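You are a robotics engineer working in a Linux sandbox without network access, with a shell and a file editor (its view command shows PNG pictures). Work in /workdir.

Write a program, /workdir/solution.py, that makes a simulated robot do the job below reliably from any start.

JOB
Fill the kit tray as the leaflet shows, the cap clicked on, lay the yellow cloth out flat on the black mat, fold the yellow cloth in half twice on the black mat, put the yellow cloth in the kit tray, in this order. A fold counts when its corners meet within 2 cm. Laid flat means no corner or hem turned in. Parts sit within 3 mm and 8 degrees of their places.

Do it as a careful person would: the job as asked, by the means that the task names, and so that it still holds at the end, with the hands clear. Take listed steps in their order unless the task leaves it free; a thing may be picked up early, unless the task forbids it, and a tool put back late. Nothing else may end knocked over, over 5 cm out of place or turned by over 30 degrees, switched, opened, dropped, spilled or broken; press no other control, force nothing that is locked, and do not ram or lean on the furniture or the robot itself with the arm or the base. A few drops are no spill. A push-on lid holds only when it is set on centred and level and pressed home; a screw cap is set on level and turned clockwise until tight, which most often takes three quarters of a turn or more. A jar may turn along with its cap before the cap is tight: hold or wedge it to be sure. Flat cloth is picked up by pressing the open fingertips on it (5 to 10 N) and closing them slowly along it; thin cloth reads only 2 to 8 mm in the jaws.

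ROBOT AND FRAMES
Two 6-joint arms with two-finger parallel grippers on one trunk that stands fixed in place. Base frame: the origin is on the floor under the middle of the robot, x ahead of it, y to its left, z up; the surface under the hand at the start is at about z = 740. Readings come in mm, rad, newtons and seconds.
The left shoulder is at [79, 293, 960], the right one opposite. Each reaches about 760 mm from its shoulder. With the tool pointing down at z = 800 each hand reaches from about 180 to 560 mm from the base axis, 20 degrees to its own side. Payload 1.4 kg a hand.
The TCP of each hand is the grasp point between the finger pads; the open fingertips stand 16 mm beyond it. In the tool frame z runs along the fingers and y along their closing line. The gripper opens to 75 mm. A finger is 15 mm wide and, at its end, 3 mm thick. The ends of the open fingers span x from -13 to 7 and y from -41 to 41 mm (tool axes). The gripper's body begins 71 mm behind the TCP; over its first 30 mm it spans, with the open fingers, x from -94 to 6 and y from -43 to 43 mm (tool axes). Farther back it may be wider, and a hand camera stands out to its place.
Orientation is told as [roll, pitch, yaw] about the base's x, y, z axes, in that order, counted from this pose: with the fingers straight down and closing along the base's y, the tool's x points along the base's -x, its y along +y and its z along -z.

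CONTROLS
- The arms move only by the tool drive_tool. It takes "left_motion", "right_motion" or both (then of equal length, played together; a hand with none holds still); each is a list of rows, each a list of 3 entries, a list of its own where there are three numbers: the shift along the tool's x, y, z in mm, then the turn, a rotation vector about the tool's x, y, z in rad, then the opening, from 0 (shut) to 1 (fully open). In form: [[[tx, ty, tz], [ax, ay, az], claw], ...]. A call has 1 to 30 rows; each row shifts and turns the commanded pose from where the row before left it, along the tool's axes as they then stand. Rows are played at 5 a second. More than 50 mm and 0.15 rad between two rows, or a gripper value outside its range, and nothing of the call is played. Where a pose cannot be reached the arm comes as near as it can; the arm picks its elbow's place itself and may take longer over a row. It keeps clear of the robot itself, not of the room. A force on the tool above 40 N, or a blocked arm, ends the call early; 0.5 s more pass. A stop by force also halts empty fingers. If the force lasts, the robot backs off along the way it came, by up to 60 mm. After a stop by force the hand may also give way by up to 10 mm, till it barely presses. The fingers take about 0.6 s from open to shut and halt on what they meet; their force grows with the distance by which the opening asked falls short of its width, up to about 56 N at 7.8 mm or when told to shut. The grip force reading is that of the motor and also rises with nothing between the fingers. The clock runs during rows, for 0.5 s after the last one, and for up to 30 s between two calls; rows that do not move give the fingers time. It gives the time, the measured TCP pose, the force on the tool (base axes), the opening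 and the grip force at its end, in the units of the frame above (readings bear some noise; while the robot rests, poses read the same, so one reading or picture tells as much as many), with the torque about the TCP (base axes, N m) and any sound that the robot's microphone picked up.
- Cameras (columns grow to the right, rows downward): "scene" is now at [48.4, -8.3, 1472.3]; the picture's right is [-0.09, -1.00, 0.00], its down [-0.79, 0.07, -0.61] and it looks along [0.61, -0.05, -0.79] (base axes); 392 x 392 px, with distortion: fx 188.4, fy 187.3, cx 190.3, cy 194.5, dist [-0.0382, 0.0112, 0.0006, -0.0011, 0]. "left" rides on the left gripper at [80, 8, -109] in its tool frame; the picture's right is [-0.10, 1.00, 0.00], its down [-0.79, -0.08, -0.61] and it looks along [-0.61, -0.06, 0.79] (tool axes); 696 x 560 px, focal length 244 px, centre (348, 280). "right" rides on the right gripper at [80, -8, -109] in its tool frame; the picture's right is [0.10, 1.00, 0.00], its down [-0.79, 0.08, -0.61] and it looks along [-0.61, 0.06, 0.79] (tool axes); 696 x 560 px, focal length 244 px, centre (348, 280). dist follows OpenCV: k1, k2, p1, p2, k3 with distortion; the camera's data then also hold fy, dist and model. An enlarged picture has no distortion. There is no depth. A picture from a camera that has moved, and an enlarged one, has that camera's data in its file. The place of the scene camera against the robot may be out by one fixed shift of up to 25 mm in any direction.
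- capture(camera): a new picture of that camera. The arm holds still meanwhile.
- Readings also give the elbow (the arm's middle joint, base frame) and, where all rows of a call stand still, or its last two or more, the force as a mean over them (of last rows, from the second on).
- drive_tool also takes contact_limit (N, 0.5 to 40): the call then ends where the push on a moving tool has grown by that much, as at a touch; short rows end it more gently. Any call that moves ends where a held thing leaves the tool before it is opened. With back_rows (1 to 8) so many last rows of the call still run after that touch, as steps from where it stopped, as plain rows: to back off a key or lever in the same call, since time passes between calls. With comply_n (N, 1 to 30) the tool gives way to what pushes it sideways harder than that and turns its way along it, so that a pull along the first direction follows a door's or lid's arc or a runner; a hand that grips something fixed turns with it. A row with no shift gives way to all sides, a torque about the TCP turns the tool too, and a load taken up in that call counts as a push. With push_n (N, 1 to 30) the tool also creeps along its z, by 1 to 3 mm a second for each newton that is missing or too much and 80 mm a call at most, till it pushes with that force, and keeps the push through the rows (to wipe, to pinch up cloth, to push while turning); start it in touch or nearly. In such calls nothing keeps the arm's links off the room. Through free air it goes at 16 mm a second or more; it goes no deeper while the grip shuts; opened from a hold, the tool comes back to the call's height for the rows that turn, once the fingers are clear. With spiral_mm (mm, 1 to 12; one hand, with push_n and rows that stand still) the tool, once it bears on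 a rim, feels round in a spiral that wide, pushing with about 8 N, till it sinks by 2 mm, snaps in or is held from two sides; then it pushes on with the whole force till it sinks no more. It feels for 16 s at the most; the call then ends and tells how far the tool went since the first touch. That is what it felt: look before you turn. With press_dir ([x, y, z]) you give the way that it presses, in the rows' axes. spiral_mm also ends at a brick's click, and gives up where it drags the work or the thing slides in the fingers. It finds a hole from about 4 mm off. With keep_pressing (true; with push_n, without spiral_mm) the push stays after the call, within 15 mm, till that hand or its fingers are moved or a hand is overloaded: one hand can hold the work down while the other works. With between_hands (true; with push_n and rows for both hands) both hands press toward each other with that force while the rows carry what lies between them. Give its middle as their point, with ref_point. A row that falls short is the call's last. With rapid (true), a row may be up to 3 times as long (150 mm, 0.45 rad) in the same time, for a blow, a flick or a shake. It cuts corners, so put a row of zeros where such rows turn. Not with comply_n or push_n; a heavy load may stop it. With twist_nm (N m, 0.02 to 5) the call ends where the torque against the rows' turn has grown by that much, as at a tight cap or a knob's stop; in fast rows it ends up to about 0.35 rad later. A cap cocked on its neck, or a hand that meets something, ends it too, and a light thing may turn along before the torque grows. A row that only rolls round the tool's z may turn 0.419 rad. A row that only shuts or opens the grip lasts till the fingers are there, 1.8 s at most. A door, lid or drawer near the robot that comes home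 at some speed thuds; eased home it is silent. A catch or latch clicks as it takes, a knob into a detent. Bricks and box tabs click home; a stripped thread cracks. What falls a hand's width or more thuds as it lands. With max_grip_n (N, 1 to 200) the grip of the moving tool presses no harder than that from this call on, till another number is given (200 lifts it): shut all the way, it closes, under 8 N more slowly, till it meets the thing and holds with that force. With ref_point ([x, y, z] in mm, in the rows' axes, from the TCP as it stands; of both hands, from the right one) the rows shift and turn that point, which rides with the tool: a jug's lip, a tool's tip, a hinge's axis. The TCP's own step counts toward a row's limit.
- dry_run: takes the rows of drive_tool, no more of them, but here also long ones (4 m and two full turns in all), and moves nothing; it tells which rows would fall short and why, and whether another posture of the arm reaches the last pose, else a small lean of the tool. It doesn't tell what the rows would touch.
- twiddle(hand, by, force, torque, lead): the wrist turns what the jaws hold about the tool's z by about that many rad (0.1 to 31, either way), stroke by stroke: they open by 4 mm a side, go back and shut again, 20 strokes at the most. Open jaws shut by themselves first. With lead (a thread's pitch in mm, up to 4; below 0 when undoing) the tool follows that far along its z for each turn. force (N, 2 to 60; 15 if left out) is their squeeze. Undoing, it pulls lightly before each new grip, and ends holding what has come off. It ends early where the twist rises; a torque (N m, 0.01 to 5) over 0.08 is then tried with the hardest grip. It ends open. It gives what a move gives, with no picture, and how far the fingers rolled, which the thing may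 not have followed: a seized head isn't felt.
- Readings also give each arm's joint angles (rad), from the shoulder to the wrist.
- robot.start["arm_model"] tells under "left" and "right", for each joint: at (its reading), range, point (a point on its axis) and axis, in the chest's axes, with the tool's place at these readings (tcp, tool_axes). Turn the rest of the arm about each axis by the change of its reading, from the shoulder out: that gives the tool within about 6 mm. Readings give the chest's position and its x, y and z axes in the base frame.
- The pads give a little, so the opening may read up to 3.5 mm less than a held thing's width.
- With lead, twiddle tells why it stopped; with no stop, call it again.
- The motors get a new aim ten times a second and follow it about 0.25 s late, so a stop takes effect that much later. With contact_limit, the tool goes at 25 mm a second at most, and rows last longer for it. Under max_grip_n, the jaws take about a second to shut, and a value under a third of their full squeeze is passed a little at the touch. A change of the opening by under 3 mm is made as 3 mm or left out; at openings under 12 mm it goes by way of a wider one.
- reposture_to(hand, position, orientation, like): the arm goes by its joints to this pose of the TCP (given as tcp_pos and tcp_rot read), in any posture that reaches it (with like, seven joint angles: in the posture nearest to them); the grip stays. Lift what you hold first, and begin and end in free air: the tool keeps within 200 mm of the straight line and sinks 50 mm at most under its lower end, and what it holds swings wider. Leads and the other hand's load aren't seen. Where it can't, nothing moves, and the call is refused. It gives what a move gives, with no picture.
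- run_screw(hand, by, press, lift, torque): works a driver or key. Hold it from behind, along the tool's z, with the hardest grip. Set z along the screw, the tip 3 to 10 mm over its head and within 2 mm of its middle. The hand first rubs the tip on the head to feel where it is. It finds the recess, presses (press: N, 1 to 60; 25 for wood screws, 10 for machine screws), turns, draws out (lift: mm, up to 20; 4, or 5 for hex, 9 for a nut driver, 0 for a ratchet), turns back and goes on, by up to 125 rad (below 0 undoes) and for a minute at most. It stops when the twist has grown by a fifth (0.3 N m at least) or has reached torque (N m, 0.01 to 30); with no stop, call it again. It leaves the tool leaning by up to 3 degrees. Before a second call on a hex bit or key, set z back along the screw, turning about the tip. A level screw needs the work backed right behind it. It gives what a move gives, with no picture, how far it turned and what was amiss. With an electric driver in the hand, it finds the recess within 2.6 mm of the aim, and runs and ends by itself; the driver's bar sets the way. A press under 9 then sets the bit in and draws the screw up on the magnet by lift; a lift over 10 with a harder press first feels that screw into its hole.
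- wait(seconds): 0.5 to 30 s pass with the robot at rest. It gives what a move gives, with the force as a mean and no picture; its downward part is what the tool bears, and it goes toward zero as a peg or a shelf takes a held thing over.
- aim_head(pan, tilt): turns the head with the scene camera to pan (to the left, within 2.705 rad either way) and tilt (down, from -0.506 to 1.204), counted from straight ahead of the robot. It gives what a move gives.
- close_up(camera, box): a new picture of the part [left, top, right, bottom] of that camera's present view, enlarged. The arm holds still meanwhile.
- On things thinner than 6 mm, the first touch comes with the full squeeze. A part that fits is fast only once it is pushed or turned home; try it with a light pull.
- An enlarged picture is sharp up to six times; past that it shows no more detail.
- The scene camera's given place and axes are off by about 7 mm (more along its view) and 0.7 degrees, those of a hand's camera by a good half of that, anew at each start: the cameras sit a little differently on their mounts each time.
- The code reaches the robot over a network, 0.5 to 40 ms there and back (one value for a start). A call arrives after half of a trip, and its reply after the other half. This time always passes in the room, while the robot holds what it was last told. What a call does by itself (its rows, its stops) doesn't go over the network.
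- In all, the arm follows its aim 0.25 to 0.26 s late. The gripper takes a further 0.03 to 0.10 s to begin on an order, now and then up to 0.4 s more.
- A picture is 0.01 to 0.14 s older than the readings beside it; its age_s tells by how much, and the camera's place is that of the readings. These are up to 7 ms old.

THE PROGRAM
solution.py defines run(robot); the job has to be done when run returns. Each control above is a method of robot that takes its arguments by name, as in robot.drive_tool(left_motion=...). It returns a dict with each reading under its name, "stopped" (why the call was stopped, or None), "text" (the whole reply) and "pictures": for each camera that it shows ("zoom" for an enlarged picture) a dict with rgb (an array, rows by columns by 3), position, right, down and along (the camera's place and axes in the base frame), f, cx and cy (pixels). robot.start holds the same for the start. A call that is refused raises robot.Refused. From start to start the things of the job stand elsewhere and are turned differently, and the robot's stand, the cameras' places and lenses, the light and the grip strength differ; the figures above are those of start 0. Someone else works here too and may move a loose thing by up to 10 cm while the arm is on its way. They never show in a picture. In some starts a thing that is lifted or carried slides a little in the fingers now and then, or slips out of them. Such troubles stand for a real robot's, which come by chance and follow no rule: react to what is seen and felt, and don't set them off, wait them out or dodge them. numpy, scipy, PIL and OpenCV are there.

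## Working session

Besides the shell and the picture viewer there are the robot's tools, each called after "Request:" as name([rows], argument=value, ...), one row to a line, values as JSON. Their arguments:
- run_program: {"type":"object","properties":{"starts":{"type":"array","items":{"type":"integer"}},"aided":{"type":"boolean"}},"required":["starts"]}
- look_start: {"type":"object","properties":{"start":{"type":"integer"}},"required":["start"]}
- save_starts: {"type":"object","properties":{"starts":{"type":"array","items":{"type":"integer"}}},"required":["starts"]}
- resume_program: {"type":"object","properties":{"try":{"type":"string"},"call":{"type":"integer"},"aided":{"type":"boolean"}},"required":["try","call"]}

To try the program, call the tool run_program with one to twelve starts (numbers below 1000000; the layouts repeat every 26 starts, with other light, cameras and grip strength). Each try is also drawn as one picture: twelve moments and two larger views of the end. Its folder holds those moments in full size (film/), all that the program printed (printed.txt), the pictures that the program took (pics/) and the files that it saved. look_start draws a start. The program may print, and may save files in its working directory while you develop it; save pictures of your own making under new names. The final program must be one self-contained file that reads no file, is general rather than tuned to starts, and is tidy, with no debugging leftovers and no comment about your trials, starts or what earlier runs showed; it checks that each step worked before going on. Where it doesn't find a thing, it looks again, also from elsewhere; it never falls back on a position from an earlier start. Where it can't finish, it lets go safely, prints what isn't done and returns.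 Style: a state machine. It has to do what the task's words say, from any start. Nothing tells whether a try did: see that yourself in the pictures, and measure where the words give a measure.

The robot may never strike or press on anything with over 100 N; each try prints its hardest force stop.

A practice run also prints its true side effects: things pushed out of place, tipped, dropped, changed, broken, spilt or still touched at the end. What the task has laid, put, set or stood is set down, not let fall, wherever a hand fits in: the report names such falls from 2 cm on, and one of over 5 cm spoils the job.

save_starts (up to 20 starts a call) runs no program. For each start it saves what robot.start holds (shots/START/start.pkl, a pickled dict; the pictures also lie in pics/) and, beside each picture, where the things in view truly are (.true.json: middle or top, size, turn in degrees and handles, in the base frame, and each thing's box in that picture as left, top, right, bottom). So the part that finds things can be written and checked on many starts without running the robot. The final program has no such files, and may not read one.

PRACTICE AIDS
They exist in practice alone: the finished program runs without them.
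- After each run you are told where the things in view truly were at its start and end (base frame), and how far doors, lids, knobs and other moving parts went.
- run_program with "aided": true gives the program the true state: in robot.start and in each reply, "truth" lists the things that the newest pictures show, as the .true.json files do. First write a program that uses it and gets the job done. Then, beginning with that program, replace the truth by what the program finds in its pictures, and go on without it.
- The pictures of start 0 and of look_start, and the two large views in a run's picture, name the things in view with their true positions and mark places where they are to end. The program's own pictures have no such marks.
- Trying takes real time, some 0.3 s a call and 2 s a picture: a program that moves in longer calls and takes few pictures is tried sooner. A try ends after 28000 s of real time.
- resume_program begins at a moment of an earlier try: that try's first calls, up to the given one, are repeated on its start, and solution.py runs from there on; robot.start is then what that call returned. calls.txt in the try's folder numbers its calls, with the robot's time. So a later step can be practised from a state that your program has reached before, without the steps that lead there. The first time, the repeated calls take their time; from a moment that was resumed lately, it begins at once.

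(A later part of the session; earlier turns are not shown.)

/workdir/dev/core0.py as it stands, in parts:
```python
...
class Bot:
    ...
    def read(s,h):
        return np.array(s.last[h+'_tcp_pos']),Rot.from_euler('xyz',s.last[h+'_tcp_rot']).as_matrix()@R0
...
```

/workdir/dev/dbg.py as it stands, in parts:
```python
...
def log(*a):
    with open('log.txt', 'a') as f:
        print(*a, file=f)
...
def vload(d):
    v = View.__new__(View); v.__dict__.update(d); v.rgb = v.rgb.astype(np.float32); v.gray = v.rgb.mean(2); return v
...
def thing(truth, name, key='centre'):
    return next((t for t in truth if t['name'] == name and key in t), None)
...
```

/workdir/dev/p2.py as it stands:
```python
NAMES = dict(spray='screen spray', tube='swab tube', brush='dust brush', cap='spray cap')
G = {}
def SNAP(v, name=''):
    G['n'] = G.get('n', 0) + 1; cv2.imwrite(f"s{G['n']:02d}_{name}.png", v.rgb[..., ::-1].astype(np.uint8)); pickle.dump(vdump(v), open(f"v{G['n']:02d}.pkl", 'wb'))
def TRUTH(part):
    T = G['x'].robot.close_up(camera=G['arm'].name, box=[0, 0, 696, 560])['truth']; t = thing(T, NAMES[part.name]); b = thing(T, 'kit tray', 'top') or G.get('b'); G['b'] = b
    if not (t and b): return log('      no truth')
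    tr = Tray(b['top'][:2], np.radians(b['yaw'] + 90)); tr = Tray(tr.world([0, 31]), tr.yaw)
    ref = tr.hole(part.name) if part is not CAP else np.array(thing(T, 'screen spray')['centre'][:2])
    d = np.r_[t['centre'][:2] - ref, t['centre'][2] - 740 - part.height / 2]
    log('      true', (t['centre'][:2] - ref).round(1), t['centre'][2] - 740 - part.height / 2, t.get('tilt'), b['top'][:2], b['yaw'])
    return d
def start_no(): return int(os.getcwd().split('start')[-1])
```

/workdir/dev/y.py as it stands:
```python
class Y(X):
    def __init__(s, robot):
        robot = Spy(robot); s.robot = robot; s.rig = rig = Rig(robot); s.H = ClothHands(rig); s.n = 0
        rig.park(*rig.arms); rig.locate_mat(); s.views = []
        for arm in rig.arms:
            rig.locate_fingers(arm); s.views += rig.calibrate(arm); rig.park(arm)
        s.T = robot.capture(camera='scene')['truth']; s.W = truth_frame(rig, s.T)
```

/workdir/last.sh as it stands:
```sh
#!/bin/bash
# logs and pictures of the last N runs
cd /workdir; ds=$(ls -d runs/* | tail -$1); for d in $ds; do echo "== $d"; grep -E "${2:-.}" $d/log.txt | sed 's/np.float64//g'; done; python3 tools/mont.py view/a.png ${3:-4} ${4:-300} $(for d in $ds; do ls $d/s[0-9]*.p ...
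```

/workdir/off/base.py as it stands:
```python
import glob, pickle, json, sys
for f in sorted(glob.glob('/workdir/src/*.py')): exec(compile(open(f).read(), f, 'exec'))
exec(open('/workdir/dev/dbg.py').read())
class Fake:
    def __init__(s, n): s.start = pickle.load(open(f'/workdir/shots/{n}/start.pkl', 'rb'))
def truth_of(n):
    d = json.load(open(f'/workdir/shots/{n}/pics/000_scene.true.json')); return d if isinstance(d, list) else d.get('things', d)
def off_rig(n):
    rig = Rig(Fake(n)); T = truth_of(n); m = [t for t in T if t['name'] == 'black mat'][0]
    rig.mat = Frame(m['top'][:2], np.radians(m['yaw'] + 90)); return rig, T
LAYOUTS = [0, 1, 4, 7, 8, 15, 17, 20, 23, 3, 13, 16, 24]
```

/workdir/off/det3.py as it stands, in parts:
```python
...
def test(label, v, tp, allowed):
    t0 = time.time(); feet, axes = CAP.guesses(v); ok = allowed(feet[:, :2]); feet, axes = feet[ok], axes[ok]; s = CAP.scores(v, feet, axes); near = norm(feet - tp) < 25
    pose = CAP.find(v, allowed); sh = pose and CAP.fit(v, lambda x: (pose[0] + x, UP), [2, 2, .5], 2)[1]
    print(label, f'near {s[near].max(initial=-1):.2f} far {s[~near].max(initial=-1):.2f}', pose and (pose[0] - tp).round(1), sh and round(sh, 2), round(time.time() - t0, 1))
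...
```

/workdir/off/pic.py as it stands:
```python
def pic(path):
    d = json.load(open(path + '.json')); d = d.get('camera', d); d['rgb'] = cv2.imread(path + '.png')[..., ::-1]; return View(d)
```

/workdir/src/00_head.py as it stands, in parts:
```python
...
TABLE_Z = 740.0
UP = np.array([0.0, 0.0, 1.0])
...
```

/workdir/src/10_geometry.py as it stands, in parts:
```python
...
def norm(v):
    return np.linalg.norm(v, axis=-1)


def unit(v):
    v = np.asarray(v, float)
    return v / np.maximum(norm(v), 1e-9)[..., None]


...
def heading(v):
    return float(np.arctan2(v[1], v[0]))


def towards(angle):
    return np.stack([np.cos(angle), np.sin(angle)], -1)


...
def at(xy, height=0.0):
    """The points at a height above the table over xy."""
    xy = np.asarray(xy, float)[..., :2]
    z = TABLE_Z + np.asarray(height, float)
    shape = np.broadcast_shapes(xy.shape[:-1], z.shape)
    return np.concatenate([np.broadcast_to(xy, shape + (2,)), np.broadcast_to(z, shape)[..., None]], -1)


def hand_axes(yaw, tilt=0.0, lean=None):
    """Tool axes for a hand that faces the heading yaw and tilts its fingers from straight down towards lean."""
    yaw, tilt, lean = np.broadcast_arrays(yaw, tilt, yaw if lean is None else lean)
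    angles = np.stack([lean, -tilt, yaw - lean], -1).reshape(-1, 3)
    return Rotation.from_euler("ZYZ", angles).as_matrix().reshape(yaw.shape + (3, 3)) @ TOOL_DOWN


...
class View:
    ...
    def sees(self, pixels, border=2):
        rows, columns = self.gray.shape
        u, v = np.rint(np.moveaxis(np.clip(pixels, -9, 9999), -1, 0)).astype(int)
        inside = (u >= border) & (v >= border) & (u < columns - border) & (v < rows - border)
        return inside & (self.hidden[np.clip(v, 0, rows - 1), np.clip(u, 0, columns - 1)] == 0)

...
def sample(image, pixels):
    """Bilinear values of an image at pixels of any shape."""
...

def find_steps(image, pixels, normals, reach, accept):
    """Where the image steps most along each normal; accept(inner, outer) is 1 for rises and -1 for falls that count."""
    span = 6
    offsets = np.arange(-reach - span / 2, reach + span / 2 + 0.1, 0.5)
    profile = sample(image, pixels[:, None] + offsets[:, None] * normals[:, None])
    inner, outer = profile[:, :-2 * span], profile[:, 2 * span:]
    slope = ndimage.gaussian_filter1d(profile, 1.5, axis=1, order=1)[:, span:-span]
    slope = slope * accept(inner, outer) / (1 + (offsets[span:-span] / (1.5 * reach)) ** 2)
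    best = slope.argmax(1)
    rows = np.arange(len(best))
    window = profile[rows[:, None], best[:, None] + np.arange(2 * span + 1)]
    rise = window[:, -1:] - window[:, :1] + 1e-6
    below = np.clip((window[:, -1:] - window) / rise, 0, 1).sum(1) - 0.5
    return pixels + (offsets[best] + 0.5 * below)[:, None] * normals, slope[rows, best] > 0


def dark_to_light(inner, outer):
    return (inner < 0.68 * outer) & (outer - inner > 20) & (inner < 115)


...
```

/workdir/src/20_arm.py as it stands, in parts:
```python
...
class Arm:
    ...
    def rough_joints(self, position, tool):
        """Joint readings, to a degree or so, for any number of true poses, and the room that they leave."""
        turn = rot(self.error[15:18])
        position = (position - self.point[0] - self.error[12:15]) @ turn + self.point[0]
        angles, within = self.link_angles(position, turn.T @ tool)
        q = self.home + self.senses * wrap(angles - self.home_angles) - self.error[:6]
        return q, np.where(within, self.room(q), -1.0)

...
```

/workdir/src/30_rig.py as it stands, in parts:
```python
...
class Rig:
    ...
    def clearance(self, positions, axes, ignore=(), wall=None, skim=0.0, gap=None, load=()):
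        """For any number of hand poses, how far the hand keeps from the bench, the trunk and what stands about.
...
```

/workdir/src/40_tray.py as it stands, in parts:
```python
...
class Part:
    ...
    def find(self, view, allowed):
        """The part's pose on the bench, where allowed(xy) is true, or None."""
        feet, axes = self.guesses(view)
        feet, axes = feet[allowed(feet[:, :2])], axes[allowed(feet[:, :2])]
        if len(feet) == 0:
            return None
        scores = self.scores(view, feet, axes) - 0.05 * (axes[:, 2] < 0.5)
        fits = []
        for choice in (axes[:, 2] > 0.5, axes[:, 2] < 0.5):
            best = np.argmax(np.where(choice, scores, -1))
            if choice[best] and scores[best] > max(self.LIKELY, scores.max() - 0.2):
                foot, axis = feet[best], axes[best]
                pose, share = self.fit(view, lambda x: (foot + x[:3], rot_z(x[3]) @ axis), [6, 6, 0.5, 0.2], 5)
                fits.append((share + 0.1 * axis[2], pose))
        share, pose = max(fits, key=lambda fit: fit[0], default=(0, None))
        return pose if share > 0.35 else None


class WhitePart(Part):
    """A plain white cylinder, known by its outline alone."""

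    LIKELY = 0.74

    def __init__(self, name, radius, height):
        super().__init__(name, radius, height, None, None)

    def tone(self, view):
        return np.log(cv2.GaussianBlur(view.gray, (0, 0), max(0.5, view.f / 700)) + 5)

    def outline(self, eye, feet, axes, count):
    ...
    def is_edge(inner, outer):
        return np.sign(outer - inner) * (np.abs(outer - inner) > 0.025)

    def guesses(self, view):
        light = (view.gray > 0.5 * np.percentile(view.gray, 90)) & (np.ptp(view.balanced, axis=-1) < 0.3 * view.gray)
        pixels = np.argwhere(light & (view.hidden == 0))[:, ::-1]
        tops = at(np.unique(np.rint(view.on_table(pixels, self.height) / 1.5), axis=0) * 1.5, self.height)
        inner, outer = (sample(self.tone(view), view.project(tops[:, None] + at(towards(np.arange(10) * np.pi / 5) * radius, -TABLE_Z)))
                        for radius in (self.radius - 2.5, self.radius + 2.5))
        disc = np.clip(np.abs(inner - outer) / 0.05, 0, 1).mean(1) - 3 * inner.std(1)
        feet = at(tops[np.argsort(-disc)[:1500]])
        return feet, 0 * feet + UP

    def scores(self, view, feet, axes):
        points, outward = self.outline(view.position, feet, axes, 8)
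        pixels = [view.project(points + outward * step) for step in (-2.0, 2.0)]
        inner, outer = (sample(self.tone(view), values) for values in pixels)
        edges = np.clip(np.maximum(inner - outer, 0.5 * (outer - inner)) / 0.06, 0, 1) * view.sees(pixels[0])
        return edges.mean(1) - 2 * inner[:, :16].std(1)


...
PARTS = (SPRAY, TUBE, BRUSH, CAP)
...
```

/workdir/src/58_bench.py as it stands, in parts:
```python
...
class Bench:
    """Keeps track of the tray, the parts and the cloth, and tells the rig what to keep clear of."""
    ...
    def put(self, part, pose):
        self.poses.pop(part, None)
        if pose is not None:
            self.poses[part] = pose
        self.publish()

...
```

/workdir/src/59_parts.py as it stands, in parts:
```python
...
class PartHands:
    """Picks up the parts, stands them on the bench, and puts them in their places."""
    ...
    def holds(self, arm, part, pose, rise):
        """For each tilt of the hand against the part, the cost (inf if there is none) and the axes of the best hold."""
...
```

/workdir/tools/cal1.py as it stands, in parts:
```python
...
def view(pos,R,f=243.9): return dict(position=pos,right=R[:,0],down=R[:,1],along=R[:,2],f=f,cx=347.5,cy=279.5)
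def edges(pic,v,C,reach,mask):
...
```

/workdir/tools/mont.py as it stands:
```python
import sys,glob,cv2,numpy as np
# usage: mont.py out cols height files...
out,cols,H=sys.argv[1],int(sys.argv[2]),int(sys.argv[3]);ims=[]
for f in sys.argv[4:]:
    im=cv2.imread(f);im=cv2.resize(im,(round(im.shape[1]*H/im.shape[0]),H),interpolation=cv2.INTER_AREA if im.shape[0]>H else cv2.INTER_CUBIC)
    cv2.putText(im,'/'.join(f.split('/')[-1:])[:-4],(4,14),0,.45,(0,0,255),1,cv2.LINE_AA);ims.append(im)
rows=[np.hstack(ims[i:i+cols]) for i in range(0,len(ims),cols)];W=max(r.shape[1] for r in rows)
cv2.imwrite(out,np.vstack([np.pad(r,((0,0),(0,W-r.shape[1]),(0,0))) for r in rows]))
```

```bash
cd /workdir && ./last.sh 1 . 8 200 | cut -c1-140
```

```text
== runs/127_start17
True True [] 1
spray direct left 0.6 tilt 0.7 [549. 636. 744.] cpu 0.0
   sight spray [-1.8 -1.3 -0.4]
   gap 30.7 miss [ 0.7 -0.9  0.2]
   in hand [ 0.9 -0.3 -1.4] [ 0.   2.1 -0. ] [(0.81), (0.77)]
   hole [-1.3  2.6] -0.4 0.79
   hole [-0.4  2.2] -0.5 0.73
   lined up 14 [0.4 0.3] height 4.6
   dipped 16.0 [2.8 3.  0. ] [-7.  -2.6  5.1]
      true [2. 4.] 26.5 2 [495.0, 504.0] -90.0
   hole [-0.6  1.1] -1.5 0.79
   in hand [ 0.2 -0.  -0.1] [-0.   0.8  0. ] [(0.88), (0.88)]
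   by touch [2.6 4.7 0. ] moved [ 0.6  1.3 -0.9]
   hole [0.2 2. ] 0.5 0.75
   hole [0.4 0.4] -0.5 0.73
   lined up 2 [-0.6  0. ] height 2.4
   dipped 5.5 [ 0.3 -0.8 -5.4] [-7.3 -3.5  0.8]
      true [ 0. -1.] 21.5 2 [494.0, 503.0] -90.0
   in 0.9 [-2.1 -0.6  1.5] 0
      true [ 1. -1.] 4.5 2 [493.0, 503.0] -90.0
  done True
      true [1. 1.] 3.5 0 [493.0, 503.0] -90.0
cap direct left 0.5 tilt 0.6 [549. 636. 810.] cpu 0.0
   sight cap None
pick failed
cap direct left 0.5 tilt 0.6 [549. 636. 810.] cpu 0.0
   sight cap None
pick failed
cap direct left 0.5 tilt 0.6 [549. 636. 810.] cpu 0.0
   sight cap None
pick failed
brush direct left 0.57 tilt 0.6 [491. 636. 744.] cpu 0.0
   sight brush [ 0.3 -0.7 -0.2]
   gap 19.9 miss [ 2.  -0.8 -0.1]
   in hand [-1.1 -0.3  1.8] [ 0.1 -2.1 -0. ] [(0.92), (0.8)]
   hole [-2.  -0.1] -0.5 0.81
   hole [-3.   1.5] -0.2 0.86
   lined up 4 [-0.1 -0.5] height 6.8
   dipped 16.0 [ 2.8  0.8 -2.5] [ 0.1 -1.   4. ]
      true [0. 1.] 26.0 2 [493.0, 503.0] -90.0
   hole [-3.1  1.2] -1.1 0.86
   in hand [ 0.7 -0.1 -1.5] [ 0.  -0.5 -0. ] [(0.85), (0.81)]
   by touch [-0.2 -0.4  0. ] moved [-0.9 -0.6  1. ]
   hole [-2.1  0.6] 1.1 0.81
   hole [-3.   0.2] -0.4 0.85
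   lined up 2 [-0.3 -0.5] height 10.1
   dipped 16.0 [-1. -1.  0.] [-3.  -2.4  5. ]
      true [-1.  1.] 26.0 4 [493.0, 503.0] -90.0
   hole [-3.4  0.8] -1.1 0.87
   in hand [-0.4 -0.1  0.2] [ 0.  -1.2 -0. ] [(0.92), (0.67)]
   by touch [-0.3 -1.   0. ] moved [ 0.6  0.4 -0.7]
   hole [-2.7  0.6] 0.3 0.82
   hole [-3.7  0.9] -0.7 0.86
   lined up 3 [-0.1  0.1] height 5.9
   dipped 12.5 [ 1.3  0.5 -6.4] [0.4 0.  1.9]
      true [1. 3.] 20.0 5 [492.0, 502.0] -90.0
   in 1.6 [ 0.1 -0.2  2.1] 0
      true [1. 3.] 5.0 4 [492.0, 502.0] -90.0
  done True
      true [-1.  1.] 4.0 0 [492.0, 502.0] -90.0
tube direct left 0.66 tilt 0.5 [436. 636. 744.] cpu 0.0
   sight tube [-2.5 -5.  -0.2]
   gap 24.8 miss [ 2.8 -1.   2. ]
   in hand [ 0.5 -0.4 -0.7] [ 0.1 -2.5 -0.1] [(1.0), (1.0)]
   hole [-4.   1.5] -0.4 0.98
   hole [-4.1  1.6] -0.3 1.0
   lined up 4 [0.3 0.3] height 5.7
   dipped 12.5 [ 1.9  0.3 -5. ] [-2.1 -2.4  1.5]
      true [-0.5  2. ] 22.0 3 [492.0, 502.0] -90.0
   in 0.3 [0.1 1.4 2. ] 0
      true [0.6 3. ] 4.0 3 [492.0, 502.0] -89.0
  done True
      true [-0.4  2. ] 4.0 0 [492.0, 502.0] -89.0
```

```bash
cd /workdir && grep -n "close_up\|capture" runs/127_start17/spy.txt | sed -n '22,34p' | cut -c1-100; ls runs/127_start17/pics/*_left.png | head -5; f=$(ls runs/127_start17/pics/*_left.png | grep -v 000_ | head -1); n=$(basename $f | cut -c1-3); python3 tools/mont.py view/a.png 2 500 runs/127_start17/pics/$(printf %03d $((10#$n-1)))_zoom.png $f
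```

```text
61:61 None close_up {'camera': 'left', 'box': [0, 0, 696, 560]}   []
64:64 None close_up {'camera': 'left', 'box': [284, 158, 406, 256]}   []
65:65 None capture {'camera': 'left'}   []
67:67 None close_up {'camera': 'scene', 'box': [167, 124, 258, 215]}   []
68:68 None close_up {'camera': 'scene', 'box': [175, 141, 240, 206]}   []
71:71 None close_up {'camera': 'left', 'box': [284, 155, 406, 254]}   []
72:72 None capture {'camera': 'left'}   []
74:74 None close_up {'camera': 'scene', 'box': [167, 124, 258, 215]}   []
75:75 None close_up {'camera': 'scene', 'box': [175, 141, 240, 206]}   []
78:78 None close_up {'camera': 'left', 'box': [282, 150, 406, 250]}   []
79:79 None capture {'camera': 'left'}   []
81:81 None close_up {'camera': 'scene', 'box': [167, 124, 258, 215]}   []
82:82 None close_up {'camera': 'scene', 'box': [175, 141, 240, 206]}   []
runs/127_start17/pics/134_left.png
runs/127_start17/pics/142_left.png
runs/127_start17/pics/150_left.png
```

View /workdir/view/a.png

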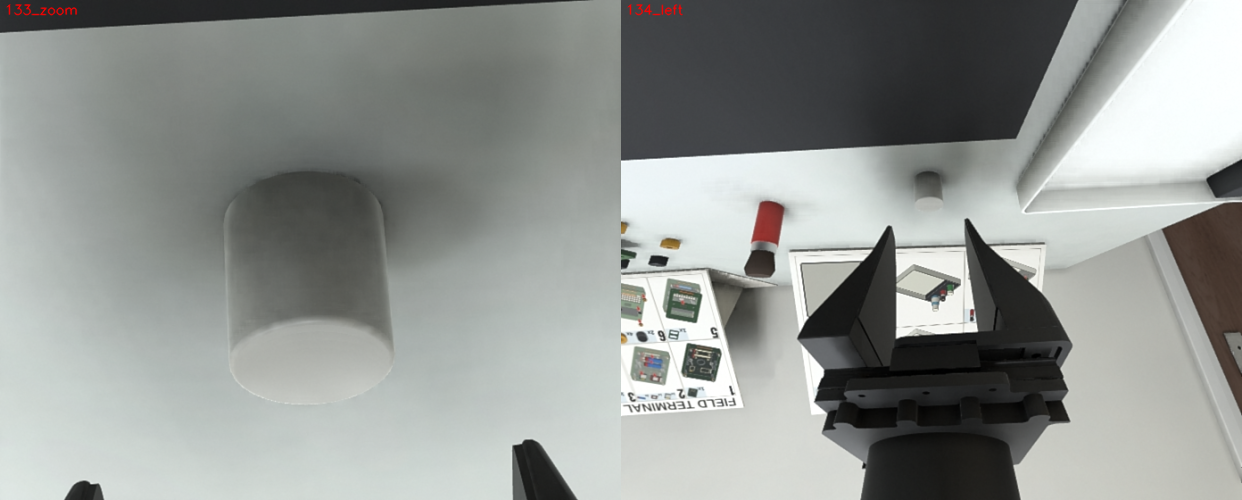

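```bash
cd /workdir && cat > off/det5.py <<'E'
exec(open('/workdir/off/base.py').read()); exec(open('/workdir/off/pic.py').read())
V = [pic('/workdir/runs/127_start17/pics/133_zoom'), pic('/workdir/runs/127_start17/pics/134_left'), pic('/workdir/runs/124_start25/pics/158_zoom'), vload(pickle.load(open('/workdir/runs/126_start25/v01.pkl', 'rb')))]
for n in (14, 17, 20, 25, 3):
    d = pickle.load(open(f'/workdir/runs/115_start{n}/state.pkl', 'rb')); V.append(vload(d['scene_views'][-1 if n % 2 else 0]))
V.append(vload(pickle.load(open('/workdir/runs/117_start14/close.pkl', 'rb'))[3][2]))
for k, v in enumerate(V):
    L = np.log(cv2.GaussianBlur(v.rgb, (0, 0), max(.7, v.f / 500)) + 3); c = L[..., 0] - L[..., 1]; c -= np.median(c)
    cv2.imwrite(f'/workdir/view/c{k}.png', np.clip(128 + c * 2000, 0, 255).astype(np.uint8))
E
python3 off/det5.py; python3 tools/mont.py view/a.png 5 300 view/c[0-9].png
```

```text
(no output)
```

View /workdir/view/a.png

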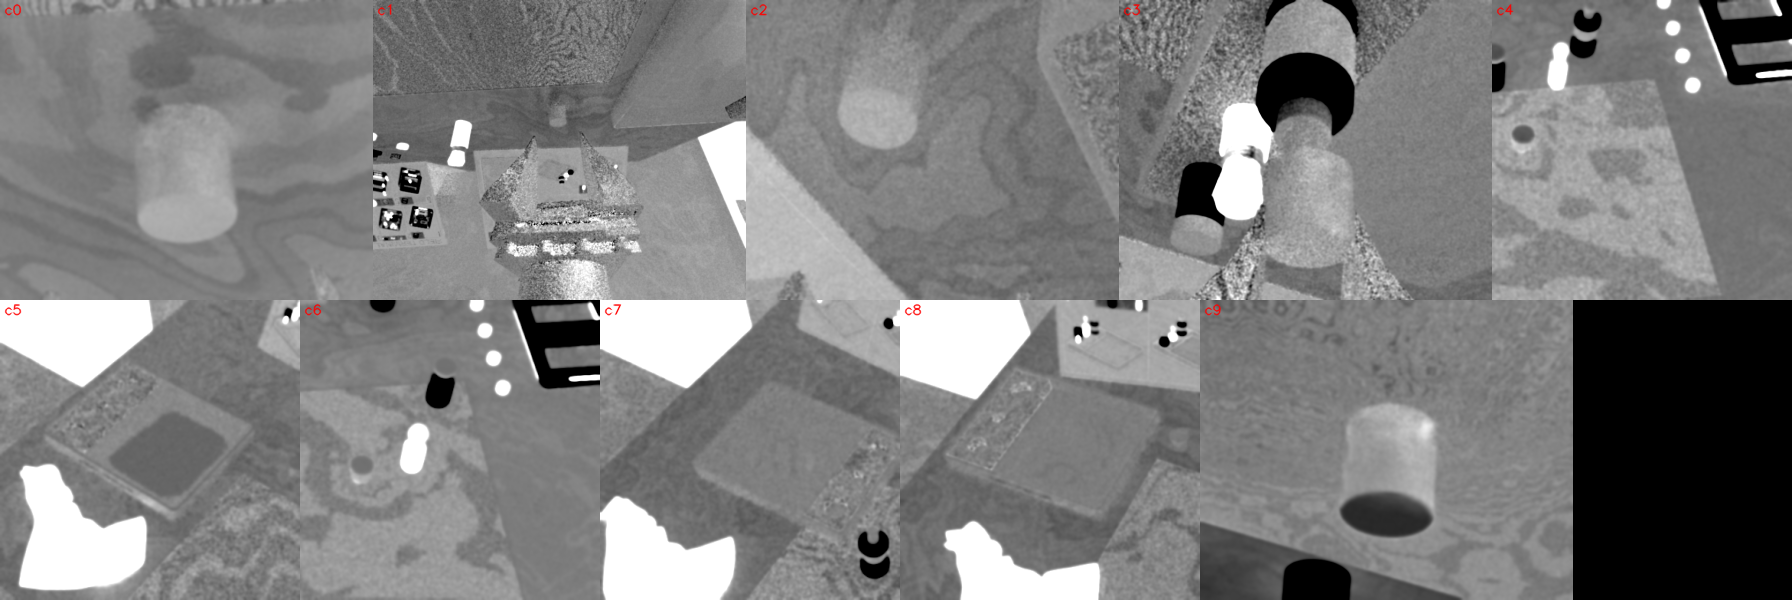

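```bash
cd /workdir && python3 - <<'E'
p='src/10_geometry.py'; s=open(p).read()
a=s.index("def find_steps("); b=s.index("def dark_to_light")
s=s[:a]+'''def find_steps(image, pixels, normals, reach, accept):
    """Where the image steps most along each normal; accept(inner, outer) tells how much a rise of each channel counts."""
    span = 6
    offsets = np.arange(-reach - span / 2, reach + span / 2 + 0.1, 0.5)
    profile = np.atleast_3d(sample(image, pixels[:, None] + offsets[:, None] * normals[:, None]))
    inner, outer = profile[:, :-2 * span], profile[:, 2 * span:]
    slope = ndimage.gaussian_filter1d(profile, 1.5, axis=1, order=1)[:, span:-span]
    slope = np.sum(slope * accept(inner, outer), -1) / (1 + (offsets[span:-span] / (1.5 * reach)) ** 2)
    best = slope.argmax(1)
    rows = np.arange(len(best))
    window = profile[rows[:, None], best[:, None] + np.arange(2 * span + 1)]
    rise = window[:, -1:] - window[:, :1] + 1e-6
    below = np.clip(np.sum((window[:, -1:] - window) * rise, -1) / np.sum(rise ** 2, -1), 0, 1).sum(1) - 0.5
    return pixels + (offsets[best] + 0.5 * below)[:, None] * normals, slope[rows, best] > 0


'''+s[b:]
open(p,'w').write(s)
p='src/40_tray.py'; s=open(p).read()
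s=s.replace('''        return np.log(cv2.GaussianBlur(view.gray, (0, 0), max(0.5, view.f / 700)) + 5)''','''        """Brightness, and how much redder than the greenish bench."""
        gray, rgb = (cv2.GaussianBlur(image, (0, 0), max(0.5, view.f / size)) for image, size in ((view.gray, 700), (view.rgb, 500)))
        return np.dstack([np.log(gray + 5), 5 * (rgb[..., 0] - rgb[..., 1]) / (gray + 40)])''')
s=s.replace('''        return np.sign(outer - inner) * (np.abs(outer - inner) > 0.025)''','''        return unit(outer - inner) * (norm(outer - inner) > 0.03)[..., None]''')
s=s.replace('''        disc = np.clip(np.abs(inner - outer) / 0.05, 0, 1).mean(1) - 3 * inner.std(1)''','''        disc = np.clip(norm(inner - outer) / 0.05, 0, 1).mean(1) - 3 * norm(inner.std(1))''')
s=s.replace('''        edges = np.clip(np.maximum(inner - outer, 0.5 * (outer - inner)) / 0.06, 0, 1) * view.sees(pixels[0])
        return edges.mean(1) - 2 * inner[:, :16].std(1)''','''        edges = np.clip(norm(np.maximum(inner - outer, [0.5, 0] * (outer - inner))) / 0.06, 0, 1) * view.sees(pixels[0])
        return edges.mean(1) - 2 * norm(inner[:, :16].std(1))''')
open(p,'w').write(s)
E
cat >> off/det3.py <<'E'
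for k in ('133_zoom', '134_left'): test(k, pic('/workdir/runs/127_start17/pics/' + k), at([575, 325]), lambda xy: norm(xy - [569, 325]) < 100)
E
python3 off/det3.py; python3 off/cap1.py | head -5
```

```text
14 near 0.96 far 0.63 [-1.7  0.5  0. ] 0.62 0.3
14 near 0.96 far 0.61 [-1.4  0.4  0. ] 0.66 0.2
14 near 0.97 far 0.60 [-1.4  0.4  0. ] 0.68 0.4
14 near 0.97 far 0.64 [-1.2  0.5  0. ] 0.64 0.4
14 near -1.00 far 0.64 None None 0.4
17 near -1.00 far 0.47 None None 0.3
17 near 0.92 far 0.58 [-0.5  0.5 -0. ] 0.79 0.2
17 near -0.06 far 0.63 None None 0.4
17 near 0.97 far 0.51 [-0.6  0.4 -0. ] 0.84 0.4
17 near 0.49 far 0.67 None None 0.3
20 near 0.93 far 0.64 [-1.3  0.5  0. ] 0.89 0.3
20 near 0.93 far 0.61 [-1.3  0.5  0. ] 0.93 0.2
20 near 0.32 far 0.61 None None 0.3
20 near 0.34 far 0.71 None None 0.3
20 near -1.00 far 0.65 None None 0.3
25 near -1.00 far 0.46 None None 0.2
25 near 0.94 far 0.55 [-0.9  0.5 -0. ] 0.86 0.3
25 near 0.92 far 0.63 [-1.   0.5 -0. ] 0.84 0.4
25 near 0.94 far 0.60 [-0.9  0.5 -0. ] 0.89 0.4
25 near -1.00 far 0.61 None None 0.3
3 near 0.43 far 0.45 None None 0.2
3 near 0.91 far 0.58 [-1.   0.4 -0. ] 0.79 0.3
3 near -1.00 far 0.57 None None 0.3
3 near 0.92 far 0.65 [-1.1  0.4 -0. ] 0.8 0.4
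3 near 0.93 far 0.66 [-1.   0.4 -0. ] 0.82 0.3
158_zoom near 0.89 far 0.56 [ 8.   4.6 -0. ] 0.45 0.6
159_right near 0.93 far 0.66 [7.7 4.8 0. ] 0.62 1.0
close near 0.95 far 0.54 [0.4 2.1 0.5] 0.8 0.4
133_zoom near 0.86 far 0.45 [-17.6  -2.9  -0.4] 0.39 0.6
134_left near 0.87 far 0.63 [-17.9  -3.9  -0.2] 0.48 0.8
1 [[14.2, -0.4, 21.5], [13.7, -0.4, 22.1], [14.0, -0.4, 21.9], [12.7, -0.3, 23.8]] [ 5.2 -1.6] 0.73 spray [520.2 -54.9 746. ] [-1.9  0. ] 0.74 err [-0.5 -0.8 -1.4]
2 [[14.3, -0.5, 21.5], [13.1, -0.4, 23.3], [13.8, -0.5, 22.2], [12.9, -0.3, 23.6]] [ 5.7 -1.7] 0.84 spray [521.  -56.6 745.6] [-1.8  0. ] 0.74 err [-0.1 -1.2 -1.3]
3 [[14.1, -0.5, 21.7], [13.8, -0.4, 22.0], [15.7, -0.9, 19.9], [15.5, -0.9, 20.1]] [ 4.5 -1.4] 0.72 spray [520.2 -56.4 744.6] [-1.3 -0.1] 0.78 err [ 0.3 -0.7 -1.4]
6 [[15.2, -0.6, 20.8], [15.4, -0.6, 20.4], [15.2, -0.6, 20.8], [15.4, -0.6, 20.6]] [ 5.4 -1.6] 0.74 spray [524.7 -53.8 743.7] [-0.9  0.2] 0.82 err [ 0.8 -0.4 -3.3]
7 [[16.0, -1.1, 16.1], [12.6, -0.7, 18.7], [15.7, -1.5, 16.5], [16.2, -1.0, 15.7]] [-2.4  0.7] 0.62 spray [536.  -48.  744.1] [-1.9  0.1] 0.69 err [ 1.9  0.3 -2.6]
```

```bash
cd /workdir && sed -i 's/LIKELY = 0.74/LIKELY = 0.78/; s/return pose if share > 0.35 else None/return pose if share > 0.28 else None/' src/40_tray.py && ./b.sh dev/dbg.py dev/c0.py dev/y.py dev/p2.py dev/p3.py
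```

```text
(no output)
```

Request:
run_program(starts=[26,30,33,46], aided=true)

```text
start 26: the program ran to its end; ended at 278 s after 206 calls; force stops 0; side effects: none; picture: runs/128_start26/film.png
truly, at the start (base frame, mm): screen spray middle [591.0, -108.0, 784.0], turned 45.0 degrees; dust brush middle [651.0, -20.0, 776.0], turned -88.0 degrees; swab tube middle [415.0, -90.0, 773.0], turned 63.0 degrees; spray cap middle [590.0, -185.0, 753.0], turned 167.0 degrees; yellow cloth middle [351.0, 150.0, 757.0], its own corners [[366.0, 262.0, 742.0], [384.0, 178.0, 741.0], [425.0, 74.0, 741.0], [253.0, 154.0, 741.0]], 32% lying open; black mat top [422.0, -135.0, 740.0], turned -90.0 degrees; kit tray top [545.0, 154.0, 744.0], turned -90.0 degrees; kit tray middle [545.0, 185.0, 755.0], turned -90.0 degrees; thumb nut middle [555.0, -355.0, 745.0], turned -90.0 degrees; thumb nut middle [607.0, -355.0, 745.0], turned -90.0 degrees
truly, at the end (base frame, mm): screen spray middle [598.0, 276.0, 787.0], turned 127.0 degrees; dust brush middle [539.0, 276.0, 780.0], turned 4.0 degrees; swab tube middle [484.0, 275.0, 777.0], turned 145.0 degrees; spray cap middle [598.0, 276.0, 823.0], turned -139.0 degrees; yellow cloth middle [351.0, 150.0, 757.0], its own corners [[366.0, 262.0, 742.0], [384.0, 178.0, 741.0], [425.0, 74.0, 741.0], [253.0, 154.0, 741.0]], 32% lying open; black mat top [422.0, -135.0, 740.0], turned -90.0 degrees; kit tray top [543.0, 154.0, 744.0], turned -89.0 degrees

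start 30: the program ran to its end; ended at 234 s after 227 calls; force stops 0; side effects: none; picture: runs/128_start30/film.png
truly, at the start (base frame, mm): screen spray middle [440.0, 189.0, 784.0], turned 10.0 degrees; dust brush middle [627.0, -40.0, 776.0], turned -26.0 degrees; swab tube middle [621.0, 192.0, 773.0], turned 64.0 degrees; spray cap middle [448.0, 21.0, 753.0], turned 166.0 degrees; yellow cloth middle [371.0, 444.0, 761.0], its own corners [[367.0, 542.0, 742.0], [368.0, 466.0, 741.0], [448.0, 373.0, 741.0], [295.0, 443.0, 741.0]], 29% lying open; black mat top [422.0, 115.0, 740.0], turned -90.0 degrees; kit tray top [545.0, 404.0, 744.0], turned -90.0 degrees; kit tray middle [545.0, 435.0, 755.0], turned -90.0 degrees; terminal case middle [635.0, -395.0, 766.0], turned -90.0 degrees; keyboard unit middle [572.0, -547.0, 745.0], turned -88.0 degrees; face plate middle [635.0, -220.0, 755.0], turned -90.0 degrees; thumb nut middle [555.0, -105.0, 745.0], turned -90.0 degrees; panel rest middle [635.0, -220.0, 746.0], turned -90.0 degrees; thumb nut middle [607.0, -105.0, 745.0], turned -90.0 degrees
truly, at the end (base frame, mm): screen spray middle [592.0, 525.0, 787.0], turned 83.0 degrees; dust brush middle [533.0, 524.0, 780.0], turned 31.0 degrees; swab tube middle [478.0, 523.0, 777.0], turned 115.0 degrees; spray cap middle [592.0, 525.0, 823.0], turned -135.0 degrees; yellow cloth middle [371.0, 444.0, 761.0], its own corners [[367.0, 543.0, 742.0], [368.0, 466.0, 741.0], [444.0, 369.0, 741.0], [295.0, 443.0, 741.0]], 29% lying open; black mat top [422.0, 115.0, 740.0], turned -90.0 degrees; kit tray top [539.0, 402.0, 744.0], turned -89.0 degrees

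start 33: the program ran to its end; ended at 316 s after 254 calls; force stops 0; side effects: none; picture: runs/128_start33/film.png
truly, at the start (base frame, mm): screen spray middle [343.0, -36.0, 784.0], turned -169.0 degrees; dust brush middle [458.0, -394.0, 776.0], turned -154.0 degrees; swab tube middle [561.0, -321.0, 773.0], turned -90.0 degrees; spray cap middle [638.0, -266.0, 753.0], turned 62.0 degrees; yellow cloth middle [308.0, 97.0, 757.0], its own corners [[338.0, 202.0, 741.0], [330.0, 124.0, 741.0], [381.0, 16.0, 752.0], [203.0, 104.0, 741.0]], 33% lying open; black mat top [372.0, -185.0, 740.0], turned -90.0 degrees; kit tray top [495.0, 104.0, 744.0], turned -90.0 degrees; kit tray middle [495.0, 135.0, 755.0], turned -90.0 degrees; thumb nut middle [505.0, -405.0, 745.0], turned -90.0 degrees; thumb nut middle [557.0, -405.0, 745.0], turned -90.0 degrees; face plate middle [585.0, -520.0, 755.0], turned -90.0 degrees; panel rest middle [585.0, -520.0, 746.0], turned -90.0 degrees; thumb nut middle [609.0, -405.0, 745.0], turned -90.0 degrees
truly, at the end (base frame, mm): screen spray middle [547.0, 226.0, 787.0], turned -57.0 degrees; dust brush middle [488.0, 225.0, 780.0], turned -42.0 degrees; swab tube middle [433.0, 224.0, 777.0], turned -44.0 degrees; spray cap middle [547.0, 226.0, 823.0], turned 125.0 degrees; yellow cloth middle [308.0, 97.0, 757.0], its own corners [[338.0, 202.0, 741.0], [330.0, 124.0, 741.0], [381.0, 16.0, 752.0], [203.0, 104.0, 741.0]], 33% lying open; black mat top [372.0, -185.0, 740.0], turned -90.0 degrees; kit tray top [493.0, 103.0, 744.0], turned -89.0 degrees

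start 46: the program ran to its end; ended at 269 s after 218 calls; force stops 0; side effects: none; picture: runs/128_start46/film.png
truly, at the start (base frame, mm): screen spray middle [780.0, -170.0, 784.0], turned -50.0 degrees; dust brush middle [500.0, -166.0, 776.0], turned 70.0 degrees; swab tube middle [599.0, -218.0, 773.0], turned 65.0 degrees; spray cap middle [488.0, -102.0, 753.0], turned 29.0 degrees; yellow cloth middle [424.0, 134.0, 759.0], its own corners [[392.0, 246.0, 741.0], [444.0, 163.0, 741.0], [518.0, 105.0, 757.0], [342.0, 87.0, 741.0]], 30% lying open; black mat top [472.0, -85.0, 740.0], turned -90.0 degrees; kit tray top [595.0, 204.0, 744.0], turned -90.0 degrees; kit tray middle [595.0, 235.0, 755.0], turned -90.0 degrees; thumb nut middle [605.0, -305.0, 745.0], turned -90.0 degrees
truly, at the end (base frame, mm): screen spray middle [780.0, -170.0, 784.0], turned -50.0 degrees; dust brush middle [590.0, 325.0, 780.0], turned 178.0 degrees; swab tube middle [535.0, 325.0, 777.0], turned 168.0 degrees; spray cap middle [611.0, -133.0, 753.0], turned 175.0 degrees; yellow cloth middle [424.0, 134.0, 759.0], its own corners [[392.0, 246.0, 741.0], [444.0, 163.0, 741.0], [518.0, 103.0, 758.0], [342.0, 87.0, 741.0]], 30% lying open; black mat top [472.0, -85.0, 740.0], turned -90.0 degrees; kit tray top [594.0, 203.0, 744.0], turned -90.0 degrees
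```

```bash
cd /workdir; ./last.sh 4 "direct|relay|done|fail|None|CRASH|Trouble|Error|dipped|touch|pressed|True" 8 200 | cut -c1-140
```

```text
== runs/128_start26
True True [] 1
spray direct left 0.88 tilt 0.8 [573. 291. 744.] cpu 0.0
   dipped 12.5 [-0.1  0.3 -6.3] [-3.   1.2  0.7]
  done True
cap relay right inf tilt 0.4 [486. -70. 740.] cpu 1.3
  done True
cap direct left 0.47 tilt 0.5 [573. 291. 810.] cpu 0.0
   dipped 6.0 [-0.7  0.5 -2.2] [ 0.4 -1.2 -0.1]
   dipped 16.0 [ 0.9 -0.5 -9.2] [ 0.1 -1.1  0.2]
   pressed 6 -4.3 [2.5 0.1 5.2] 1
  done True
brush relay right 0.92 tilt 0.7 [536. -20. 740.] cpu 1.2
  done True
brush direct left 0.59 tilt 0.6 [515. 291. 744.] cpu 0.0
   dipped 16.0 [ 1.3  0.5 -8.1] [-0.8  0.3  1.9]
  done True
tube direct left 0.59 tilt 0.5 [461. 291. 744.] cpu 0.0
   dipped 9.0 [ 1.3  0.4 -6. ] [-0.8 -0.3  1.6]
  done True
== runs/128_start30
True True [] 1
spray direct left 0.58 tilt 0.6 [598. 545. 744.] cpu 0.0
   dipped 16.0 [-0.9 -0.5 -7.5] [-12.6  -3.8  -0.6]
  done True
cap direct left 0.52 tilt 0.6 [598. 545. 810.] cpu 0.0
   dipped -1.0 [-0.3  0.2 -1.2] [3.  1.4 0.6]
   dipped 16.0 [ 4.8  2.4 -1.2] [2.7 1.  3.4]
   by touch [1.  2.7 0. ] moved [-2.1 -0.8  1.3]
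   dipped 6.0 [-1.4 -0.2 -5.9] [-0.6 -1.1  0.2]
   dipped 12.5 [-0.9 -0.8 -8.9] [-12.6  -5.    1.3]
   pressed 6 -1.4 [3.5 1.6 8. ] 0
   pressed 10 -3.1 [ 0.7  1.  10.5] 1
  done True
brush direct left 0.88 tilt 0.8 [540. 545. 744.] cpu 0.0
   dipped 16.0 [ -0.9  -0.6 -13.2] [-1.2 -0.7  1.3]
  done True
tube direct left 0.57 tilt 0.5 [485. 545. 744.] cpu 0.0
   dipped 16.0 [-0.3 -0.3 -2.7] [-2.7 -1.3  7.5]
   by touch [-1.8 -1.2  0. ] moved [-0.5 -0.4  0.6]
   dipped 9.0 [ 0.6  0.5 -4. ] [-2.5 -1.7  1.4]
  done True
== runs/128_start33
True True [] 1
spray direct left 0.51 tilt 0.4 [526. 232. 744.] cpu 0.0
   dipped 16.0 [-1.2  0.4 -2.9] [ 0.4 -0.8  3.3]
   by touch [-2.  -1.1  0. ] moved [-0.5 -0.7  0.9]
   dipped 16.0 [-1.2  0.1 -1.3] [ 2.8 -1.3  5.3]
   by touch [-1.6 -0.2  0. ] moved [ 0.1  0.2 -0.3]
   dipped 5.5 [-0.4  0.  -4.6] [-11.5   3.   -0.3]
  done True
cap relay right inf tilt 0.5 [438. -80. 740.] cpu 1.3
  done True
cap direct left 0.44 tilt 0.4 [526. 232. 810.] cpu 0.0
   dipped 2.5 [-1.8 -0.1 -2.3] [-2.6  1.   0.7]
   dipped 12.5 [ 0.3  0.2 -9.6] [-3.1  0.9  0.7]
   pressed 6 -3.6 [-2.2  0.2  6.2] 1
  done True
brush relay right 1.21 tilt 0.3 [ 338. -180.  740.] cpu 1.6
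  done True
brush direct left 0.61 tilt 0.5 [468. 232. 744.] cpu 0.0
   dipped 16.0 [-0.4  0.5 -2.8] [-4.7  1.1  5.8]
   by touch [-2.6 -0.5  0. ] moved [-1.5 -0.5  1.5]
   dipped 9.0 [ 0.4  0.7 -6.2] [-0.9 -1.   2.3]
  done True
tube direct right 0.84 tilt 0.8 [413. 232. 744.] cpu 0.0
   dipped 16.0 [ 0.6  0.9 -5.3] [ -6.6 -10.7   1.7]
  done True
== runs/128_start46
True True [] 1
cap relay right inf tilt 0.6 [ 592. -142.  740.] cpu 0.8
  done True
cap relay right inf tilt 0.6 [ 592. -142.  740.] cpu 0.7
  done True
cap relay right inf tilt 0.6 [ 592. -142.  740.] cpu 0.7
  done True
brush direct left 0.68 tilt 0.7 [572. 319. 744.] cpu 0.0
   dipped 16.0 [ 0.2  0.7 -3.6] [-3.3 -0.7  3.3]
   by touch [-1.9 -2.7  0. ] moved [-1.3 -2.   1.6]
   dipped 9.0 [ 0.3  1.5 -7.5] [-10.3   0.1   0.9]
  done True
tube relay right inf tilt 0.4 [442. -92. 740.] cpu 1.0
  done True
tube direct left 0.57 tilt 0.5 [517. 320. 744.] cpu 0.0
   dipped 16.0 [ 0.8 -0.9 -2.6] [ 2.3 -1.6  5.2]
   by touch [-1.  -1.9  0. ] moved [-0.9 -0.6  1.2]
   dipped 5.5 [ 0.4 -0.5 -5.1] [-5.7 -0.1  1.4]
  done True
```

```bash
cd /workdir && cat > off/reach1.py <<'E'
exec(open('/workdir/off/base.py').read())
N = dict(spray='screen spray', tube='swab tube', brush='dust brush', cap='spray cap')
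for n in range(26):
    rig, T = off_rig(n); B = Bench(rig); P = PartHands(rig, B)
    for p in PARTS:
        t = thing(T, N[p.name])
        if t: B.put(p, (at(t['centre']), UP))
    out = []
    for p in B.poses:
        r = min(norm(B.poses[p][0][:2] - a.base) for a in rig.arms); c = [P.holds(a, p, B.poses[p], 25)[0] for a in rig.arms]; c = np.minimum(*c)
        out.append(f'{p.name} {r:.0f} c{c.min():.2f} t{P.TILTS[c.argmin()]:.1f}' if c.min() > .6 else '')
    print(n, len(B.poses), out)
rig, T = off_rig(20); a = rig.right; foot = at([780, -170])
for tilt in (.9, 1, 1.1, 1.2, 1.3):
    R = hand_axes(heading(foot[:2] - a.base), tilt)
    print(tilt, [(h, s, round(float(a.rough_joints(foot + UP * h - at(towards(heading(foot[:2] - a.base)) * s, -TABLE_Z), R)[1]), 2), round(float(rig.clearance(foot + UP * h, R, gap=50)))) for h in (40, 55, 75) for s in (0, 8)])
E
python3 off/reach1.py
```

```text
0 4 ['', '', '', '']
1 4 ['', '', '', '']
2 4 ['', '', '', '']
3 4 ['', '', '', '']
4 4 ['', '', '', '']
5 4 ['', '', '', '']
6 4 ['', '', '', '']
7 4 ['', '', '', '']
8 4 ['', '', '', '']
9 4 ['', '', '', '']
10 4 ['', '', '', '']
11 4 ['', '', '', '']
12 4 ['', '', '', '']
13 4 ['', '', '', '']
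14 4 ['', '', '', '']
15 4 ['', '', '', '']
16 4 ['', '', '', '']
17 4 ['', '', '', '']
18 4 ['', '', '', '']
19 4 ['', '', '', '']
20 4 ['spray 732 cinf t-0.9', '', '', '']
21 4 ['', '', '', '']
22 4 ['', '', '', '']
23 4 ['', '', '', '']
24 4 ['', '', '', '']
25 4 ['', '', '', '']
0.9 [(40, 0, -1.0, 19), (40, 8, -1.0, 19), (55, 0, -1.0, 34), (55, 8, -1.0, 34), (75, 0, -1.0, 54), (75, 8, -1.0, 54)]
1 [(40, 0, -1.0, 4), (40, 8, -1.0, 4), (55, 0, -1.0, 19), (55, 8, -1.0, 19), (75, 0, -1.0, 39), (75, 8, -1.0, 39)]
1.1 [(40, 0, -1.0, -10), (40, 8, 0.24, -10), (55, 0, -1.0, 5), (55, 8, 0.25, 5), (75, 0, -1.0, 25), (75, 8, 0.26, 25)]
1.2 [(40, 0, 0.33, -24), (40, 8, 0.47, -24), (55, 0, 0.36, -9), (55, 8, 0.49, -9), (75, 0, 0.37, 11), (75, 8, 0.5, 11)]
1.3 [(40, 0, 0.48, -38), (40, 8, 0.59, -38), (55, 0, 0.51, -23), (55, 8, 0.61, -23), (75, 0, 0.54, -3), (75, 8, 0.63, -3)]
```

```bash
cd /workdir && cat off/plotl.py | cut -c1-260
```

```text
exec(open('/workdir/off/base.py').read())
ims = []
for n in map(int, sys.argv[1:]):
    rig, T = off_rig(n); im = np.full((440, 520, 3), 255, np.uint8); P = lambda p: np.rint(np.stack([260 - np.array(p)[..., 1] / 3, 400 - np.array(p)[..., 0] / 3], -1)).astype(np.int32)
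    cv2.polylines(im, [P(rig.mat.world(box_corners(MAT_HALF)))], True, (0, 0, 0))
    cv2.line(im, *map(tuple, P(rig.mat.world([[-170, -700], [-170, 500]]))), (150, 150, 150)); cv2.line(im, *map(tuple, P(rig.mat.world([[500, 500], [-170, 500]]))), (150, 150, 150))
    for a in rig.arms: cv2.circle(im, tuple(P(a.base)), 4, (0, 0, 0), -1); cv2.circle(im, tuple(P(a.base)), 665 // 3, (200, 200, 200))
    for t in T:
        c = t.get('centre', t.get('top'))
        if t['name'] == 'kit tray' and 'top' in t:
            tr = Tray(t['top'][:2], np.radians(t['yaw'] + 90)); tr = Tray(tr.world([0, 31]), tr.yaw); cv2.polylines(im, [P(tr.world(box_corners(Tray.HALF)))], True, (100, 100, 100))
            for k, col in (('spray', (255, 100, 0)), ('brush', (0, 0, 255)), ('tube', (0, 150, 0))): cv2.circle(im, tuple(P(tr.hole(k))), 5, col)
            print(n, 'holes from bases', [[int(norm(tr.hole(k) - a.base)) for k in Tray.HOLES] for a in rig.arms], 'mat-local', rig.mat.local(tr.xy).round(), round(np.degrees(wrap(tr.yaw - rig.mat.yaw))))
        elif t['name'] == 'yellow cloth': cv2.polylines(im, [P(np.array(t['own_corners'])[:, :2])], True, (0, 200, 230), 2); cv2.circle(im, tuple(P(c)), 28, (0, 200, 230))
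        elif t['name'] in ('screen spray', 'dust brush', 'swab tube', 'spray cap'): cv2.circle(im, tuple(P(c)), 5, {'screen spray': (255, 100, 0), 'dust brush': (0, 0, 255), 'swab tube': (0, 150, 0), 'spray cap': (120, 120, 120)}[t['name']], -1)
        elif t['name'] not in ('black mat', 'kit tray') and 'size' in t and len(t['size']) > 1: cv2.polylines(im, [P(Frame(c[:2], np.radians(t.get('yaw', 0))).world(box_corners(np.array(t['size'][:2]) / 2)))], True, (200, 0, 200))
    cv2.putText(im, str(n), (5, 20), 0, .7, (0, 0, 0)); ims.append(im[60:])if 0 else ims.append(im)
while len(ims) % 4: ims.append(ims[0] * 0)
cv2.imwrite('/workdir/view/a.png', np.vstack([np.hstack([i[:, 60:460] for i in ims[k:k + 4]]) for k in range(0, len(ims), 4)]))
```

```bash
cd /workdir && python3 off/plotl.py 3 5 6 13 16 18 24 19 8 17 23 1
```

```text
3 holes from bases [[768, 714, 664], [755, 734, 718]] mat-local [123. 321.] 0
5 holes from bases [[769, 715, 665], [755, 734, 718]] mat-local [123. 321.] 0
6 holes from bases [[769, 715, 664], [755, 734, 718]] mat-local [123. 321.] 0
13 holes from bases [[742, 690, 643], [784, 767, 756]] mat-local [124. 320.] 0
16 holes from bases [[721, 668, 618], [736, 719, 706]] mat-local [123. 319.] 0
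18 holes from bases [[742, 690, 643], [784, 767, 756]] mat-local [124. 320.] 0
24 holes from bases [[787, 735, 686], [801, 781, 766]] mat-local [123. 319.] 0
19 holes from bases [[571, 628, 682], [498, 530, 564]] mat-local [109. 243.] -166
8 holes from bases [[554, 497, 445], [719, 676, 639]] mat-local [123. 320.] 0
17 holes from bases [[587, 540, 498], [1046, 1020, 999]] mat-local [123. 320.] 0
23 holes from bases [[594, 537, 483], [789, 747, 709]] mat-local [123. 320.] 0
1 holes from bases [[520, 466, 416], [916, 887, 861]] mat-local [123. 320.] 0
```

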